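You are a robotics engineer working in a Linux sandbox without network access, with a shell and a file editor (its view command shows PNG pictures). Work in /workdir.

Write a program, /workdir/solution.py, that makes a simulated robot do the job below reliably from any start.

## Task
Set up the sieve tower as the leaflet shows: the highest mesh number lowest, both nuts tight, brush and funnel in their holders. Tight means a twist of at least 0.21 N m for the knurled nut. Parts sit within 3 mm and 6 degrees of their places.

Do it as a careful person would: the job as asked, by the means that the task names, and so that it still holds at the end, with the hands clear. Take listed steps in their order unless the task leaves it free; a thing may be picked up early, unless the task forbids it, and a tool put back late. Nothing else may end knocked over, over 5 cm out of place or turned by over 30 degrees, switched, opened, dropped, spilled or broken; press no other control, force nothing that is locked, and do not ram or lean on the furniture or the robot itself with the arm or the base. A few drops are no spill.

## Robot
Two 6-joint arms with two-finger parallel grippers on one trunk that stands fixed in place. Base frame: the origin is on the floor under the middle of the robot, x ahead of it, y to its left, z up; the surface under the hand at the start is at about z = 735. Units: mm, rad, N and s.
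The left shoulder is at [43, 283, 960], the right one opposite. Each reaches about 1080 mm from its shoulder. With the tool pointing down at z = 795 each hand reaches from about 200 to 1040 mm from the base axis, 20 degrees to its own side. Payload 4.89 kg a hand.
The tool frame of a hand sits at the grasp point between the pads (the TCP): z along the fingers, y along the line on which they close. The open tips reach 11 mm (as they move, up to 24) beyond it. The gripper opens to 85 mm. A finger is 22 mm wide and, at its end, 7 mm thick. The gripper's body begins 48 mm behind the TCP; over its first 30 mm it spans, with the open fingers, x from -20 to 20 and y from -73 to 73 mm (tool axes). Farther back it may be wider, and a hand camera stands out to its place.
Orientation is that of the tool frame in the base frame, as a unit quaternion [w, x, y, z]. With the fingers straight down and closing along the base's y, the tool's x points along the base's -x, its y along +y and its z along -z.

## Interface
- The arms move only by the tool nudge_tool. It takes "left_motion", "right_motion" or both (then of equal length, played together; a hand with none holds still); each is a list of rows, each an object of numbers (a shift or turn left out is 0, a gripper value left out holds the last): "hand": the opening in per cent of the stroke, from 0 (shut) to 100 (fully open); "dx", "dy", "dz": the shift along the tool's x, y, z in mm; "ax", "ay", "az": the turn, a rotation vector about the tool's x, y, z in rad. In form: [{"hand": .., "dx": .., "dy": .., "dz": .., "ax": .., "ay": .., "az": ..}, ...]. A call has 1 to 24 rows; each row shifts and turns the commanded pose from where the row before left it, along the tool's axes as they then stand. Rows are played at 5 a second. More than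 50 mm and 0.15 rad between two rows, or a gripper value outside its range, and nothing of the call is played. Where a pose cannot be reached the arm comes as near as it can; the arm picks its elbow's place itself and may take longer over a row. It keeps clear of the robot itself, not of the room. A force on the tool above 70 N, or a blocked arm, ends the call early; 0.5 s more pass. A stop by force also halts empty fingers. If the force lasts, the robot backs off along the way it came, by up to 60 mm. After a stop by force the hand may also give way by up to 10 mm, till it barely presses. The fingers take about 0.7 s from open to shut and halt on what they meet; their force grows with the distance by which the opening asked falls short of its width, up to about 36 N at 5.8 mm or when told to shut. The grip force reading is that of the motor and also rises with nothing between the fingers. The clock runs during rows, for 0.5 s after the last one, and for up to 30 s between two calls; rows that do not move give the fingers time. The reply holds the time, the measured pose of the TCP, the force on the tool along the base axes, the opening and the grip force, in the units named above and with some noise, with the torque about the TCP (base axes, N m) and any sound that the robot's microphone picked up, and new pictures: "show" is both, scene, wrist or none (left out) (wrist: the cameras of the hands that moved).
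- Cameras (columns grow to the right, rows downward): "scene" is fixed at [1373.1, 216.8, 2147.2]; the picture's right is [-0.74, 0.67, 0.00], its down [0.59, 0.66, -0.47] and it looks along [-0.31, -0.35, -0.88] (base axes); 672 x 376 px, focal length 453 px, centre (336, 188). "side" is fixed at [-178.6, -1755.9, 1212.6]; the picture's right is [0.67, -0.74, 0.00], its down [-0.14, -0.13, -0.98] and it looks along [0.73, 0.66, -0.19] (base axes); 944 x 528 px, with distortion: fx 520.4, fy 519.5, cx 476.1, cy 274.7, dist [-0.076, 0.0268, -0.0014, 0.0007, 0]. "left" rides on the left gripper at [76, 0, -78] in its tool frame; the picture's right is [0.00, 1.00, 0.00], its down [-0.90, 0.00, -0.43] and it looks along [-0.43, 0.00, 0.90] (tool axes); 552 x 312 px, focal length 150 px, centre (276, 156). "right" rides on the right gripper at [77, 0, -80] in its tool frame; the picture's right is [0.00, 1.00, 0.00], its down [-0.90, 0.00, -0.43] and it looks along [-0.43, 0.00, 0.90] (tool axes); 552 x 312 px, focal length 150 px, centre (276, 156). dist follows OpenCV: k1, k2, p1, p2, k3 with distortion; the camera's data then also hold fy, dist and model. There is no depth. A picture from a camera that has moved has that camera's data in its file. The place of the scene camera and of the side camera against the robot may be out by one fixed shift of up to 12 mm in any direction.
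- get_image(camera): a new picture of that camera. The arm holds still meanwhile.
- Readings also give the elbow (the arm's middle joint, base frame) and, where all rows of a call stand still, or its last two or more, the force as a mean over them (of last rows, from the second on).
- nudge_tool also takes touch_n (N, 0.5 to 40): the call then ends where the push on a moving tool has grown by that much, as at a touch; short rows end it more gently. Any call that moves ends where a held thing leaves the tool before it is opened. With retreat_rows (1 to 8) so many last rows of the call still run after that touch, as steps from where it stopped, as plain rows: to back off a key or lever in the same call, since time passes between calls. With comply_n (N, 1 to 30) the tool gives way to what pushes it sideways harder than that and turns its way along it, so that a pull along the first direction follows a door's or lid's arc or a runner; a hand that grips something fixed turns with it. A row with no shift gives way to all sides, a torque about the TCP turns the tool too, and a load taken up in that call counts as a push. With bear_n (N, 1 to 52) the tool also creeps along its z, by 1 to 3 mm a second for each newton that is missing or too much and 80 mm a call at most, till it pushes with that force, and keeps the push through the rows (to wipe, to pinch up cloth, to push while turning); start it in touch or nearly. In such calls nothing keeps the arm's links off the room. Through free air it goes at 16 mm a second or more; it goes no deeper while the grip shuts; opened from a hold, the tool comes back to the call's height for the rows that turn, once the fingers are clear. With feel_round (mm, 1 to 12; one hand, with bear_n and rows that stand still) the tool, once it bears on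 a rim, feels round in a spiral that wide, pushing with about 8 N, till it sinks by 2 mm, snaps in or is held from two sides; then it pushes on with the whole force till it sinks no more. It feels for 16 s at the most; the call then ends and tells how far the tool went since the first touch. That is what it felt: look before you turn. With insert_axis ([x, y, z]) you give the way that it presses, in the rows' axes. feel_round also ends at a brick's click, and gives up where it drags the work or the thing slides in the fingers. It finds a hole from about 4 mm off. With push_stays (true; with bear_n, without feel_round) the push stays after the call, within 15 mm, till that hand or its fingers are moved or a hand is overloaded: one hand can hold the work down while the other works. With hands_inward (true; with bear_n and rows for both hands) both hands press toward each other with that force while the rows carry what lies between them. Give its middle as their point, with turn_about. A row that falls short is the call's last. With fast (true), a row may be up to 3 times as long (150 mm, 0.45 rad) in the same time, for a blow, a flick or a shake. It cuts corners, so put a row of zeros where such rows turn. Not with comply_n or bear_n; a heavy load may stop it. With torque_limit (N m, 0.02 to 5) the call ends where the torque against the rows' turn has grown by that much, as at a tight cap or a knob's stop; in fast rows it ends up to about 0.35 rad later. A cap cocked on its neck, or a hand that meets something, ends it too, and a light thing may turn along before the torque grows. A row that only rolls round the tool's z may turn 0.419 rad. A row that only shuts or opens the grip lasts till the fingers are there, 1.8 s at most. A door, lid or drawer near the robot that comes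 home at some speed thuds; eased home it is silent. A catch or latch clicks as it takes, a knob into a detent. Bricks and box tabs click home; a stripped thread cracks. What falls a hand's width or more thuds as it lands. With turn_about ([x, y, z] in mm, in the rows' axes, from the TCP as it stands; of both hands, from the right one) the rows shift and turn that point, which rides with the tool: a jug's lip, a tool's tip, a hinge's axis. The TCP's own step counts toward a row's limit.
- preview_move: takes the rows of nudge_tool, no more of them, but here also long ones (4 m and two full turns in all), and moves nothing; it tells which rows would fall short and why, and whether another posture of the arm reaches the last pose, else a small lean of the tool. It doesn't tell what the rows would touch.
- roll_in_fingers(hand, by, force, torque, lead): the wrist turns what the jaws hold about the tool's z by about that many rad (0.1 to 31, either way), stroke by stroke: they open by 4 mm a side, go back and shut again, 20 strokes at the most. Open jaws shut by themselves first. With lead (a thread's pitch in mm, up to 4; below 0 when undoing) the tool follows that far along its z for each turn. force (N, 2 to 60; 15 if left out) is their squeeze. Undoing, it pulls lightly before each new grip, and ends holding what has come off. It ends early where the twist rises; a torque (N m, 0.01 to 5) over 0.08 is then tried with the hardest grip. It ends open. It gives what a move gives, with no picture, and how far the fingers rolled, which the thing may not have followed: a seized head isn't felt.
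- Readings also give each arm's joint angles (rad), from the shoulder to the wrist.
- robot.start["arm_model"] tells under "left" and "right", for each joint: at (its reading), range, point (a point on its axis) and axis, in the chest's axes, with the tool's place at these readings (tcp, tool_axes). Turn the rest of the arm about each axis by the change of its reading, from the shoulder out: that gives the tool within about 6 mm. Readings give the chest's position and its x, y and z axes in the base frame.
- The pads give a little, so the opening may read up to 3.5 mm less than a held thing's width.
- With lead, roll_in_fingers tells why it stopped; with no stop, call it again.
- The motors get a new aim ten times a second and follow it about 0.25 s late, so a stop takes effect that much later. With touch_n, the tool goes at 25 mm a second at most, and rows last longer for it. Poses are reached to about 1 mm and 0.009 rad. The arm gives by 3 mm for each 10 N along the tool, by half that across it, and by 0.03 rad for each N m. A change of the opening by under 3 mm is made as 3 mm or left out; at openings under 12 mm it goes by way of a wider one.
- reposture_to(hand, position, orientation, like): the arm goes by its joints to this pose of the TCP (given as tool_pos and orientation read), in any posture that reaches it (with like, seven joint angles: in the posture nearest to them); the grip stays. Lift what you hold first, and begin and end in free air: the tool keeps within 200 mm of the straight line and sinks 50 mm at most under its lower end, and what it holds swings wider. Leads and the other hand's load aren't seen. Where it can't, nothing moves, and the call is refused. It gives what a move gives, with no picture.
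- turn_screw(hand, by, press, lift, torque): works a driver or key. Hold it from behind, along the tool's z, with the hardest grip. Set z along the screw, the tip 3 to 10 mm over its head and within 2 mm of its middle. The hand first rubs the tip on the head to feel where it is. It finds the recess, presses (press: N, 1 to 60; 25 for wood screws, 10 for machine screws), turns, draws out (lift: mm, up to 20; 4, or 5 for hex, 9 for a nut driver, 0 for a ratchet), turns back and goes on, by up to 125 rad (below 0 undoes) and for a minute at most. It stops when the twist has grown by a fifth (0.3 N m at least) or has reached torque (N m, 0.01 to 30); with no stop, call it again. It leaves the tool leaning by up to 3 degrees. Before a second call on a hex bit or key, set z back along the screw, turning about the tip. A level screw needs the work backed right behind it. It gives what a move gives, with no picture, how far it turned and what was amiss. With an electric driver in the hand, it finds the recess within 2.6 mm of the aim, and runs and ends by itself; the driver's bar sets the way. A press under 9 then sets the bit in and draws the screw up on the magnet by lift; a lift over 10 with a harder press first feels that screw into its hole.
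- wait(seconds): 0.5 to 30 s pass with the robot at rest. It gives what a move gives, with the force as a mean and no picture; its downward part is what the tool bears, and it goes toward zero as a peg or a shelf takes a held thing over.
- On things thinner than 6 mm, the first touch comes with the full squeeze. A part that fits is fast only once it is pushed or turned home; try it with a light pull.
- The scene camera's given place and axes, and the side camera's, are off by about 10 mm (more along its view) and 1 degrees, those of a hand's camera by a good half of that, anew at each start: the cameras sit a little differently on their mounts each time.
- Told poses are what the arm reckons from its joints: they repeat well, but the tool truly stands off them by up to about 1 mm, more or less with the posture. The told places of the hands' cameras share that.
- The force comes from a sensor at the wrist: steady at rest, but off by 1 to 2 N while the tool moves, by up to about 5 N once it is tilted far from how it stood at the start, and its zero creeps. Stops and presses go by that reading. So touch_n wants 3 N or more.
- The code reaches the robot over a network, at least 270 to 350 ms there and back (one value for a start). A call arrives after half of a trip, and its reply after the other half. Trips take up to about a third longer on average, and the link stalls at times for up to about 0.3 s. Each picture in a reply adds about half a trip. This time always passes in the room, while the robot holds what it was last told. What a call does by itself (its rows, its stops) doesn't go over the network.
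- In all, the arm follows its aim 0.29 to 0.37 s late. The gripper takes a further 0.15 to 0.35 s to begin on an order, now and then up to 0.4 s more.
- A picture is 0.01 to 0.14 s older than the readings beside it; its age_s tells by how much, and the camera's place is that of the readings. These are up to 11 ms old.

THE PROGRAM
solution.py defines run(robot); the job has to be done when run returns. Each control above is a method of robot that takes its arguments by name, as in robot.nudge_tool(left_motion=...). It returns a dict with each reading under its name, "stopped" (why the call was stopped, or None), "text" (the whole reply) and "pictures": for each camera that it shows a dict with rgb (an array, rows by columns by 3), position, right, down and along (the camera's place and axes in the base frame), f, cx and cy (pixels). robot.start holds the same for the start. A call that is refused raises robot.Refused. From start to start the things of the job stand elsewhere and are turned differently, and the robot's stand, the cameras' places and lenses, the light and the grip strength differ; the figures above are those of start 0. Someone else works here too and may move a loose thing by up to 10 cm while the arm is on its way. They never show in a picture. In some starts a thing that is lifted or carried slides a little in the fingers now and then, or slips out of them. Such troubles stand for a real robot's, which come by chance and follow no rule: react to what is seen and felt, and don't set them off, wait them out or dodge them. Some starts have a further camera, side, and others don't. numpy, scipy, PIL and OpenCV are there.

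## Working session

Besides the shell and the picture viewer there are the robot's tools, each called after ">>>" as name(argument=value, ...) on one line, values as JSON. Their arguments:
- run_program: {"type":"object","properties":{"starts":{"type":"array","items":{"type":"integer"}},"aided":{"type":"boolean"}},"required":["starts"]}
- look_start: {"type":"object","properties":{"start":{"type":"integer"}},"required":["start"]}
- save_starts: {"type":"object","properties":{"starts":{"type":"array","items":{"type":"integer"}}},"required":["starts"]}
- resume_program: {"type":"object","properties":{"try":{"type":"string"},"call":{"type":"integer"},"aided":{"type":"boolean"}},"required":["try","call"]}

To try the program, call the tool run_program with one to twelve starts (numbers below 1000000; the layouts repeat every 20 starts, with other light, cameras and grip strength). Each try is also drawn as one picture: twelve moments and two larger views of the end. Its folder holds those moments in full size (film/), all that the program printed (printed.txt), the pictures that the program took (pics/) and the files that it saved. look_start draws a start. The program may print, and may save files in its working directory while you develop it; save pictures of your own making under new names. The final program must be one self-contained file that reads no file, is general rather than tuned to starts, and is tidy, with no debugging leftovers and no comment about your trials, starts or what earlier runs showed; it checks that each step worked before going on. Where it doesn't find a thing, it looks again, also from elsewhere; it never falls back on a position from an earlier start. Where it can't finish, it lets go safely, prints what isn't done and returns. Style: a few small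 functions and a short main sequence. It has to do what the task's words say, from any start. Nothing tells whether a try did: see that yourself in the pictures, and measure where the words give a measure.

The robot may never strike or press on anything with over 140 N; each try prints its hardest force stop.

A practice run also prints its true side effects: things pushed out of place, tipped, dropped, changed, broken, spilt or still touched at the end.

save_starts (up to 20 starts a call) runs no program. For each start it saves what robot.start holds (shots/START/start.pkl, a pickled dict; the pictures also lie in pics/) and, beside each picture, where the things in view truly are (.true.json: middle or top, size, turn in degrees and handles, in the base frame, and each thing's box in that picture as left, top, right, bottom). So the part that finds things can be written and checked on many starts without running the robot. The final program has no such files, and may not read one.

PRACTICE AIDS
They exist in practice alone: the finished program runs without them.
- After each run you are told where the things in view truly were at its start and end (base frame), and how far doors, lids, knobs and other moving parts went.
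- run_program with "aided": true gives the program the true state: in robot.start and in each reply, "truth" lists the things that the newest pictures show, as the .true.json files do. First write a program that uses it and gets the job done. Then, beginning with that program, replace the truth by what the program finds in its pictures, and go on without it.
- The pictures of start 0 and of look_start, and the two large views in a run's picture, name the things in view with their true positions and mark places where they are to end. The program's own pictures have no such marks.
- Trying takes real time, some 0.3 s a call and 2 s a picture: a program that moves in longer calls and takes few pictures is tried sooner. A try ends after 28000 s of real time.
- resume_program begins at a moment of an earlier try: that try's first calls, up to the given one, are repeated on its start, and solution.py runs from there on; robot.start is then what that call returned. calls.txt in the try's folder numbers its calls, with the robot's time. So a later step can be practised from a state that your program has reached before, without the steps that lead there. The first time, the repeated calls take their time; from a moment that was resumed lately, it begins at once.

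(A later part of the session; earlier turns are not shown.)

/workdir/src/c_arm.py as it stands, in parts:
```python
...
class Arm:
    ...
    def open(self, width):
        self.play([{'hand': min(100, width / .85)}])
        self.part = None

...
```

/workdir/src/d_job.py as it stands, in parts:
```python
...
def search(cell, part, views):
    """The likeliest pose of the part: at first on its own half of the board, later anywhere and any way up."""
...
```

View /workdir/runs/015_start4/film.png

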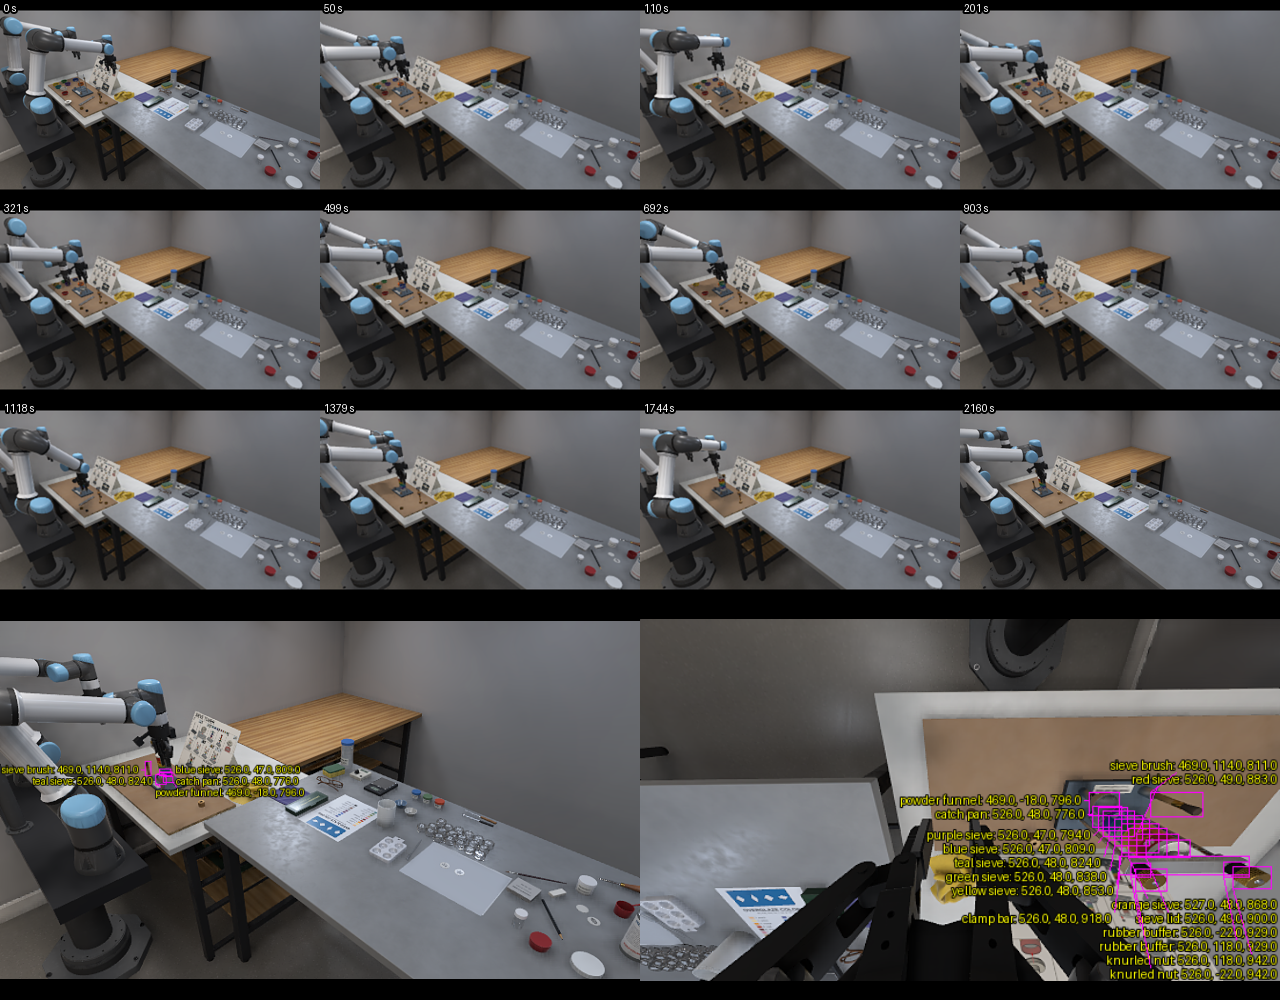

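```bash
cd /workdir; cat > dev/sum.py <<'E'
import sys,re,glob
import numpy as np
for d in sys.argv[1:]:
    print('#####',d); cur=[]; 
    def flush():
        if not cur: return
        txt=''.join(cur); nut='nut' in cur[0]
        odd=len(re.findall('located',txt))!=2+nut or re.search('TROUBLE|MISS|SOUND|survey|Error|truetilt [1-9]\d',txt) or re.search('seated calls ([5-9]|\d\d)',txt)
        for l in cur:
            m=re.search(r'err \[([^\]]*)\]',l)
            if m and np.abs(np.array(m.group(1).split(),float)).max()>2.7: odd=True
            m=re.search(r'change \[([^\]]*)\]',l)
            if m and np.abs(np.array(m.group(1).split(),float)).max()>2: odd=True
        if odd: print(re.sub(' +',' ',txt).replace('; the commanded pose is now the measured one',''),end='')
    for l in open(d+'/dbg.txt'):
        if l.startswith('=='): flush(); cur=[l]
        elif l.startswith('END'): flush(); cur=[]; print(l,end='')
        elif cur: cur.append(l)
        elif l.startswith('cal') or re.search('Error|TROUBLE|STOP',l) or ('search' in l and (float(l.split()[-1])<.45)): print(re.sub(' +',' ',l),end='')
    flush()
E
python3 dev/sum.py runs/015_start2
```

```text
##### runs/015_start2
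cal left [475.9 48.6 0.4] yaw 0.0011 [-0.9 1.4 -1.8 0.3 0.3 -0.2] [100.7 108. 117.4]
cal right [475.3 47.6 0.3] yaw 0.0005 [ 5.3 -1.3 -8.3 -0.5 -0.8 -2.1] [122.2 129.5 143. ]
== clamp bar call 553 clock 1148 real 1109
 located [81, 82] right [ -62.1 -249.8 752. ] tilt 0 like 0.48 ex 0.34 err [ 3.3 -0.2 0.3] truetilt 0 
 plan right to [ 0. 0. 913.] angles [ 0. 0. -89.4]
 picked 83 w 24.1 shift [-0.6 0.1 0. ] err [ 2.7 -0.1 0.3] truetilt 0
 hold 84 w 24.1 change [-0.7 0. -0. -0. -0.5 -0. ] err [-1.4 -0.5 0.8] truetilt 1 angles [-0. -0.3 89.8]
 STOP 593 stopped in row 2 (right hand): it sank and bears again, or is held from two sides
 seated calls 4 [-1. 0.8 -0.1] F [-1.1, 0.6, 0.4]
 located [85, 86] right [ 0. 0.2 918.3] tilt 0 like 0.65 ex 0.71 err [-0.7 -0.2 0.7] truetilt 0 GOAL
== left buffer call 650 clock 1363 real 1382
 located [93, 94] right [ 39. -286.6 753. ] tilt 0 like 0.76 ex 0.75 err [-0.6 0.1 0.3] truetilt 0 
 plan right to [-140. 0. 747.] angles [-6. 22.1 15.3]
 picked 95 w 19.6 shift [ 0.6 -0. -0. ] err [-0. 0.1 0.3] truetilt 0
 located [96, 97] right [-140.4 -0.3 753. ] tilt 0 like 0.75 ex 0.72 err [-0.1 -0.8 0.3] truetilt 0 
 plan right to [ 0. 70. 923.] angles [0. 0. 0.3]
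 picked 98 w 19.6 shift [ 0.2 -0. -0. ] err [ 0.1 -0.8 0.3] truetilt 0
 hold 99 w 19.6 change [-0.2 0. -0.7 -0. 0. 0. ] err [-1.8 0.4 -0.2] truetilt 0 angles [ 0.2 0.1 89.9]
 seated calls 1 [ 0. 0.1 -0.4] F [-0.6, 0.9, 0.3]
 located [100, 101] left [ 0.6 69.6 930. ] tilt 3 like 0.70 ex 0.71 err [-0.6 0.2 1.4] truetilt 0 GOAL
END calls 969 clock 2368 real 3433 pics 130 undone []
/workdir/dev/sum.py:8: SyntaxWarning: invalid escape sequence '\d'
  odd=len(re.findall('located',txt))!=2+nut or re.search('TROUBLE|MISS|SOUND|survey|Error|truetilt [1-9]\d',txt) or re.search('seated calls ([5-9]|\d\d)',txt)
/workdir/dev/sum.py:8: SyntaxWarning: invalid escape sequence '\d'
  odd=len(re.findall('located',txt))!=2+nut or re.search('TROUBLE|MISS|SOUND|survey|Error|truetilt [1-9]\d',txt) or re.search('seated calls ([5-9]|\d\d)',txt)
```

>>> run_program(starts=[0,7,11,13,14,16], aided=true)

```text
start 0: the program ran to its end; ended at 2536 s after 1069 calls; force stops 0; side effects: none; picture: runs/016_start0/film.png
truly, at the start (base frame, mm): catch pan middle [591.0, 222.0, 759.0], turned -100.0 degrees; purple sieve middle [614.0, 416.0, 757.0], turned -74.0 degrees; blue sieve middle [812.0, 398.0, 757.0], turned 78.0 degrees; teal sieve middle [531.0, 309.0, 757.0], turned 26.0 degrees; green sieve middle [720.0, 423.0, 757.0], turned 54.0 degrees; yellow sieve middle [528.0, 408.0, 757.0], turned 78.0 degrees; orange sieve middle [715.0, 207.0, 757.0], turned -117.0 degrees; red sieve middle [579.0, 128.0, 757.0], turned 108.0 degrees; sieve lid middle [536.0, -101.0, 758.0], turned -88.0 degrees; clamp bar middle [660.0, -202.0, 752.0], turned -86.0 degrees; rubber buffer middle [583.0, -239.0, 753.0], turned 88.0 degrees; rubber buffer middle [535.0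, -252.0, 753.0], turned -16.0 degrees; sieve brush middle [730.0, -257.0, 795.0], turned -90.0 degrees; powder funnel middle [803.0, -102.0, 780.0], turned -90.0 degrees; knurled nut middle [805.0, -259.0, 753.0], turned 167.0 degrees; knurled nut middle [600.0, -315.0, 753.0], turned 116.0 degrees
truly, at the end (base frame, mm): catch pan middle [726.0, 47.0, 776.0], turned -55.0 degrees; purple sieve middle [726.0, 47.0, 794.0], turned -28.0 degrees; blue sieve middle [727.0, 47.0, 809.0], turned 33.0 degrees; teal sieve middle [727.0, 48.0, 824.0], turned -21.0 degrees; green sieve middle [727.0, 48.0, 838.0], turned -7.0 degrees; yellow sieve middle [726.0, 47.0, 853.0], turned 122.0 degrees; orange sieve middle [726.0, 47.0, 868.0], turned -41.0 degrees; red sieve middle [726.0, 48.0, 883.0], turned 153.0 degrees; sieve lid middle [726.0, 48.0, 900.0], turned -41.0 degrees; clamp bar middle [727.0, 47.0, 918.0], turned -90.0 degrees; rubber buffer middle [726.0, 118.0, 929.0], turned 1.0 degrees; rubber buffer middle [726.0, -22.0, 929.0], turned 134.0 degrees; sieve brush middle [669.0, 114.0, 811.0], turned -90.0 degrees; powder funnel middle [671.0, -18.0, 796.0], turned -144.0 degrees; knurled nut middle [726.0, 118.0, 942.0], turned -168.0 degrees; knurled nut middle [726.0, -22.0, 942.0], turned 101.0 degrees
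sieve 100: stopped in row 8 (left hand): the held thing left the tool; the commanded pose is now the measured one
right nut: stopped in row 2 (right hand): the held thing left the tool; the commanded pose is now the measured one
The sieve tower is set up.

start 7: the program ran to its end; ended at 6230 s after 1155 calls; force stops 0; side effects: none; picture: runs/016_start7/film.png
truly, at the start (base frame, mm): catch pan middle [296.0, 266.0, 759.0], turned 47.0 degrees; purple sieve middle [426.0, 350.0, 757.0], turned -76.0 degrees; blue sieve middle [327.0, 493.0, 757.0], turned -12.0 degrees; teal sieve middle [520.0, 451.0, 757.0], turned 99.0 degrees; green sieve middle [426.0, 442.0, 757.0], turned -76.0 degrees; yellow sieve middle [301.0, 378.0, 757.0], turned -131.0 degrees; orange sieve middle [522.0, 258.0, 757.0], turned -85.0 degrees; red sieve middle [426.0, 258.0, 757.0], turned -76.0 degrees; sieve lid middle [282.0, 149.0, 758.0], turned -51.0 degrees; clamp bar middle [454.0, -91.0, 752.0], turned 24.0 degrees; rubber buffer middle [419.0, -286.0, 753.0], turned -64.0 degrees; rubber buffer middle [467.0, -248.0, 753.0], turned -54.0 degrees; sieve brush middle [480.0, -207.0, 795.0], turned -90.0 degrees; powder funnel middle [281.0, 60.0, 780.0], turned 123.0 degrees; knurled nut middle [323.0, -271.0, 753.0], turned 24.0 degrees; knurled nut middle [260.0, -208.0, 748.0], turned 96.0 degrees
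truly, at the end (base frame, mm): catch pan middle [477.0, 98.0, 776.0], turned 7.0 degrees; purple sieve middle [477.0, 98.0, 794.0], turned -118.0 degrees; blue sieve middle [477.0, 98.0, 809.0], turned 32.0 degrees; teal sieve middle [477.0, 99.0, 824.0], turned 150.0 degrees; green sieve middle [477.0, 99.0, 838.0], turned -29.0 degrees; yellow sieve middle [478.0, 99.0, 853.0], turned 9.0 degrees; orange sieve middle [478.0, 99.0, 868.0], turned -53.0 degrees; red sieve middle [478.0, 100.0, 883.0], turned -30.0 degrees; sieve lid middle [479.0, 100.0, 900.0], turned -52.0 degrees; clamp bar middle [478.0, 99.0, 918.0], turned 91.0 degrees; rubber buffer middle [479.0, 29.0, 929.0], turned 23.0 degrees; rubber buffer middle [477.0, 168.0, 929.0], turned 47.0 degrees; sieve brush middle [480.0, -207.0, 795.0], turned -90.0 degrees; powder funnel middle [281.0, 60.0, 780.0], turned 123.0 degrees; knurled nut middle [479.0, 28.0, 942.0], turned 15.0 degrees; knurled nut middle [477.0, 168.0, 942.0], turned -148.0 degrees
left nut: the left nut did not come tight
left nut: the left nut did not come tight
left nut: the left nut did not come tight
left nut: the left nut did not come tight
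left nut: the left nut did not come tight
left nut: the left nut did not come tight
left nut: the left nut did not come tight
left nut: the left nut did not come tight
left nut: the left nut did not come tight
left nut: the left nut did not come tight
Stopped: the left nut could not be put in its place
Not done: left nut, funnel, brush

start 11: the program ran to its end; ended at 1894 s after 903 calls; force stops 0; side effects: none; picture: runs/016_start11/film.png
truly, at the start (base frame, mm): catch pan middle [652.0, 118.0, 759.0], turned 143.0 degrees; purple sieve middle [680.0, 434.0, 757.0], turned 78.0 degrees; blue sieve middle [872.0, 300.0, 757.0], turned -110.0 degrees; teal sieve middle [654.0, 306.0, 757.0], turned -152.0 degrees; green sieve middle [774.0, 332.0, 757.0], turned 34.0 degrees; yellow sieve middle [870.0, 435.0, 757.0], turned 44.0 degrees; orange sieve middle [726.0, 219.0, 757.0], turned -10.0 degrees; red sieve middle [671.0, -25.0, 757.0], turned 24.0 degrees; sieve lid middle [680.0, -112.0, 758.0], turned -90.0 degrees; clamp bar middle [717.0, -349.0, 752.0], turned 77.0 degrees; rubber buffer middle [814.0, -314.0, 753.0], turned 63.0 degrees; rubber buffer middle [890.0, -267.0, 753.0], turned 142.0 degrees; sieve brush middle [830.0, -257.0, 795.0], turned -90.0 degrees; powder funnel middle [903.0, -102.0, 780.0], turned -90.0 degrees; knurled nut middle [917.0, -216.0, 753.0], turned 76.0 degrees; knurled nut middle [617.0, -260.0, 749.0], turned -29.0 degrees
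truly, at the end (base frame, mm): catch pan middle [826.0, 49.0, 776.0], turned -172.0 degrees; purple sieve middle [826.0, 48.0, 794.0], turned 80.0 degrees; blue sieve middle [826.0, 48.0, 809.0], turned -63.0 degrees; teal sieve middle [826.0, 48.0, 824.0], turned 165.0 degrees; green sieve middle [826.0, 49.0, 838.0], turned 80.0 degrees; yellow sieve middle [826.0, 49.0, 853.0], turned 46.0 degrees; orange sieve middle [826.0, 49.0, 868.0], turned 36.0 degrees; red sieve middle [826.0, 49.0, 883.0], turned 69.0 degrees; sieve lid middle [826.0, 48.0, 900.0], turned -45.0 degrees; clamp bar middle [826.0, 48.0, 918.0], turned 90.0 degrees; rubber buffer middle [826.0, 118.0, 929.0], turned 22.0 degrees; sieve brush middle [830.0, -257.0, 795.0], turned -90.0 degrees; powder funnel middle [903.0, -102.0, 780.0], turned -90.0 degrees; knurled nut middle [826.0, -22.0, 949.0], turned 92.0 degrees; knurled nut middle [617.0, -260.0, 749.0], turned -29.0 degrees
right nut: the right nut is out of reach
right nut: the right nut is out of reach
right nut: the right nut is out of reach
right nut: the right nut is out of reach
right nut: the right nut is out of reach
right nut: the right nut is out of reach
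right nut: the right nut is out of reach
right nut: the right nut is out of reach
right nut: the right nut is out of reach
right nut: the right nut is out of reach
right nut: the right nut is out of reach
Stopped: the right nut could not be put in its place
Not done: right nut, left nut, funnel, brush

start 13: the program ran to its end; ended at 6271 s after 3236 calls; force stops 0; side effects: none; picture: runs/016_start13/film.png
truly, at the start (base frame, mm): catch pan middle [377.0, 237.0, 759.0], turned -94.0 degrees; purple sieve middle [617.0, 446.0, 757.0], turned 153.0 degrees; blue sieve middle [508.0, 339.0, 757.0], turned -89.0 degrees; teal sieve middle [355.0, 333.0, 757.0], turned 75.0 degrees; green sieve middle [520.0, 481.0, 757.0], turned 31.0 degrees; yellow sieve middle [377.0, 505.0, 755.0], turned -170.0 degrees; orange sieve middle [600.0, 253.0, 757.0], turned 134.0 degrees; red sieve middle [453.0, 264.0, 757.0], turned -177.0 degrees; sieve lid middle [472.0, -55.0, 758.0], turned 167.0 degrees; clamp bar middle [581.0, -195.0, 752.0], turned 89.0 degrees; rubber buffer middle [485.0, -224.0, 753.0], turned 168.0 degrees; rubber buffer middle [313.0, -147.0, 745.0], turned -89.0 degrees; sieve brush middle [530.0, -207.0, 795.0], turned -90.0 degrees; powder funnel middle [603.0, -52.0, 780.0], turned -90.0 degrees; knurled nut middle [454.0, -297.0, 753.0], turned -118.0 degrees; knurled nut middle [328.0, -272.0, 753.0], turned 140.0 degrees
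truly, at the end (base frame, mm): catch pan middle [527.0, 97.0, 776.0], turned -48.0 degrees; purple sieve middle [527.0, 96.0, 794.0], turned 109.0 degrees; blue sieve middle [527.0, 96.0, 809.0], turned -134.0 degrees; teal sieve middle [527.0, 96.0, 824.0], turned 121.0 degrees; green sieve middle [527.0, 96.0, 838.0], turned -13.0 degrees; yellow sieve middle [527.0, 97.0, 853.0], turned -31.0 degrees; orange sieve middle [527.0, 97.0, 868.0], turned 180.0 degrees; red sieve middle [527.0, 97.0, 883.0], turned -131.0 degrees; sieve lid middle [526.0, 97.0, 900.0], turned 123.0 degrees; clamp bar middle [525.0, 97.0, 918.0], turned -90.0 degrees; rubber buffer middle [526.0, 27.0, 929.0], turned -112.0 degrees; rubber buffer middle [526.0, 166.0, 929.0], turned 158.0 degrees; sieve brush middle [530.0, -207.0, 795.0], turned -90.0 degrees; powder funnel middle [603.0, -52.0, 780.0], turned -90.0 degrees; knurled nut middle [454.0, -297.0, 753.0], turned -118.0 degrees; knurled nut middle [526.0, 27.0, 942.0], turned 174.0 degrees
right nut: stopped in row 2 (right hand): the held thing left the tool; the commanded pose is now the measured one
right nut: the right nut was not found
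right nut: the right nut was not found
right nut: the right nut was not found
right nut: the right nut was not found
right nut: the right nut was not found
right nut: the right nut was not found
right nut: the right nut was not found
right nut: the right nut was not found
right nut: the right nut was not found
Stopped: the right nut could not be put in its place
Not done: right nut, left nut, funnel, brush

start 14: the program ran to its end; ended at 5999 s after 3051 calls; force stops 0; side effects: none; picture: runs/016_start14/film.png
truly, at the start (base frame, mm): catch pan middle [466.0, 199.0, 759.0], turned 2.0 degrees; purple sieve middle [476.0, 300.0, 757.0], turned -76.0 degrees; blue sieve middle [585.0, 386.0, 757.0], turned -61.0 degrees; teal sieve middle [380.0, 300.0, 757.0], turned -85.0 degrees; green sieve middle [572.0, 292.0, 757.0], turned 154.0 degrees; yellow sieve middle [348.0, 440.0, 757.0], turned -175.0 degrees; orange sieve middle [572.0, 208.0, 757.0], turned -85.0 degrees; red sieve middle [366.0, 91.0, 757.0], turned 158.0 degrees; sieve lid middle [310.0, -39.0, 754.0], turned 101.0 degrees; clamp bar middle [431.0, -150.0, 752.0], turned 3.0 degrees; rubber buffer middle [628.0, -283.0, 753.0], turned -10.0 degrees; rubber buffer middle [411.0, -316.0, 753.0], turned 114.0 degrees; sieve brush middle [530.0, -257.0, 795.0], turned -90.0 degrees; powder funnel middle [563.0, -107.0, 780.0], turned -114.0 degrees; knurled nut middle [613.0, -193.0, 753.0], turned -102.0 degrees; knurled nut middle [316.0, -161.0, 748.0], turned -111.0 degrees
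truly, at the end (base frame, mm): catch pan middle [526.0, 50.0, 776.0], turned 79.0 degrees; purple sieve middle [526.0, 49.0, 794.0], turned -29.0 degrees; blue sieve middle [527.0, 49.0, 809.0], turned -104.0 degrees; teal sieve middle [527.0, 48.0, 824.0], turned -38.0 degrees; green sieve middle [527.0, 48.0, 838.0], turned 156.0 degrees; yellow sieve middle [527.0, 49.0, 853.0], turned -124.0 degrees; orange sieve middle [526.0, 49.0, 868.0], turned -39.0 degrees; red sieve middle [526.0, 48.0, 883.0], turned -157.0 degrees; sieve lid middle [525.0, 48.0, 900.0], turned 147.0 degrees; clamp bar middle [527.0, 51.0, 918.0], turned 90.0 degrees; rubber buffer middle [525.0, 120.0, 929.0], turned -12.0 degrees; rubber buffer middle [526.0, -20.0, 929.0], turned -112.0 degrees; sieve brush middle [530.0, -257.0, 795.0], turned -90.0 degrees; powder funnel middle [563.0, -107.0, 780.0], turned -114.0 degrees; knurled nut middle [526.0, -20.0, 942.0], turned -100.0 degrees; knurled nut middle [525.0, 120.0, 942.0], turned -95.0 degrees
right buffer: stopped in row 10 (right hand): the held thing left the tool; the commanded pose is now the measured one
left nut: stopped in row 7 (right hand): the held thing left the tool; the commanded pose is now the measured one
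left nut: stopped in row 2 (left hand): the held thing left the tool; the commanded pose is now the measured one
left nut: the left nut was not found
left nut: the left nut was not found
left nut: the left nut was not found
left nut: the left nut was not found
left nut: the left nut was not found
left nut: the left nut was not found
left nut: the left nut was not found
left nut: the left nut was not found
Stopped: the left nut could not be put in its place
Not done: left nut, funnel, brush

start 16: the program ran to its end; ended at 1736 s after 832 calls; force stops 0; side effects: none; picture: runs/016_start16/film.png
truly, at the start (base frame, mm): catch pan middle [367.0, 189.0, 759.0], turned -36.0 degrees; purple sieve middle [476.0, 300.0, 757.0], turned -76.0 degrees; blue sieve middle [627.0, 315.0, 757.0], turned 109.0 degrees; teal sieve middle [380.0, 300.0, 757.0], turned -85.0 degrees; green sieve middle [486.0, 421.0, 757.0], turned 19.0 degrees; yellow sieve middle [393.0, 440.0, 757.0], turned -174.0 degrees; orange sieve middle [572.0, 208.0, 757.0], turned -85.0 degrees; red sieve middle [476.0, 208.0, 757.0], turned -76.0 degrees; sieve lid middle [317.0, 1.0, 756.0], turned 48.0 degrees; clamp bar middle [306.0, -187.0, 740.0], turned -92.0 degrees; rubber buffer middle [426.0, -347.0, 753.0], turned 33.0 degrees; rubber buffer middle [362.0, -279.0, 753.0], turned 43.0 degrees; sieve brush middle [530.0, -257.0, 795.0], turned -90.0 degrees; powder funnel middle [495.0, -113.0, 780.0], turned -152.0 degrees; knurled nut middle [343.0, -328.0, 753.0], turned -104.0 degrees; knurled nut middle [403.0, -121.0, 753.0], turned -175.0 degrees
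truly, at the end (base frame, mm): catch pan middle [526.0, 48.0, 776.0], turned 9.0 degrees; purple sieve middle [527.0, 48.0, 794.0], turned -29.0 degrees; blue sieve middle [527.0, 48.0, 809.0], turned 155.0 degrees; teal sieve middle [527.0, 47.0, 824.0], turned -129.0 degrees; green sieve middle [527.0, 48.0, 838.0], turned 65.0 degrees; yellow sieve middle [527.0, 48.0, 853.0], turned 142.0 degrees; orange sieve middle [527.0, 47.0, 868.0], turned -55.0 degrees; red sieve middle [526.0, 47.0, 883.0], turned -30.0 degrees; sieve lid middle [526.0, 47.0, 900.0], turned 1.0 degrees; clamp bar middle [306.0, -187.0, 740.0], turned -92.0 degrees; rubber buffer middle [426.0, -347.0, 753.0], turned 33.0 degrees; rubber buffer middle [362.0, -279.0, 753.0], turned 43.0 degrees; sieve brush middle [530.0, -257.0, 795.0], turned -90.0 degrees; powder funnel middle [495.0, -113.0, 780.0], turned -152.0 degrees; knurled nut middle [343.0, -328.0, 753.0], turned -104.0 degrees; knurled nut middle [403.0, -121.0, 753.0], turned -175.0 degrees
clamp bar: the clamp bar is not rightly between the fingers
clamp bar: the clamp bar is not rightly between the fingers
clamp bar: the clamp bar is not rightly between the fingers
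clamp bar: the clamp bar is not rightly between the fingers
clamp bar: the clamp bar is not rightly between the fingers
clamp bar: the clamp bar is not rightly between the fingers
clamp bar: the clamp bar is not rightly between the fingers
clamp bar: the clamp bar is not rightly between the fingers
clamp bar: the clamp bar is not rightly between the fingers
clamp bar: the clamp bar is not rightly between the fingers
clamp bar: the clamp bar is not rightly between the fingers
clamp bar: the clamp bar is not rightly between the fingers
Stopped: the clamp bar could not be put in its place
Not done: clamp bar, right buffer, left buffer, right nut, left nut, funnel, brush
```

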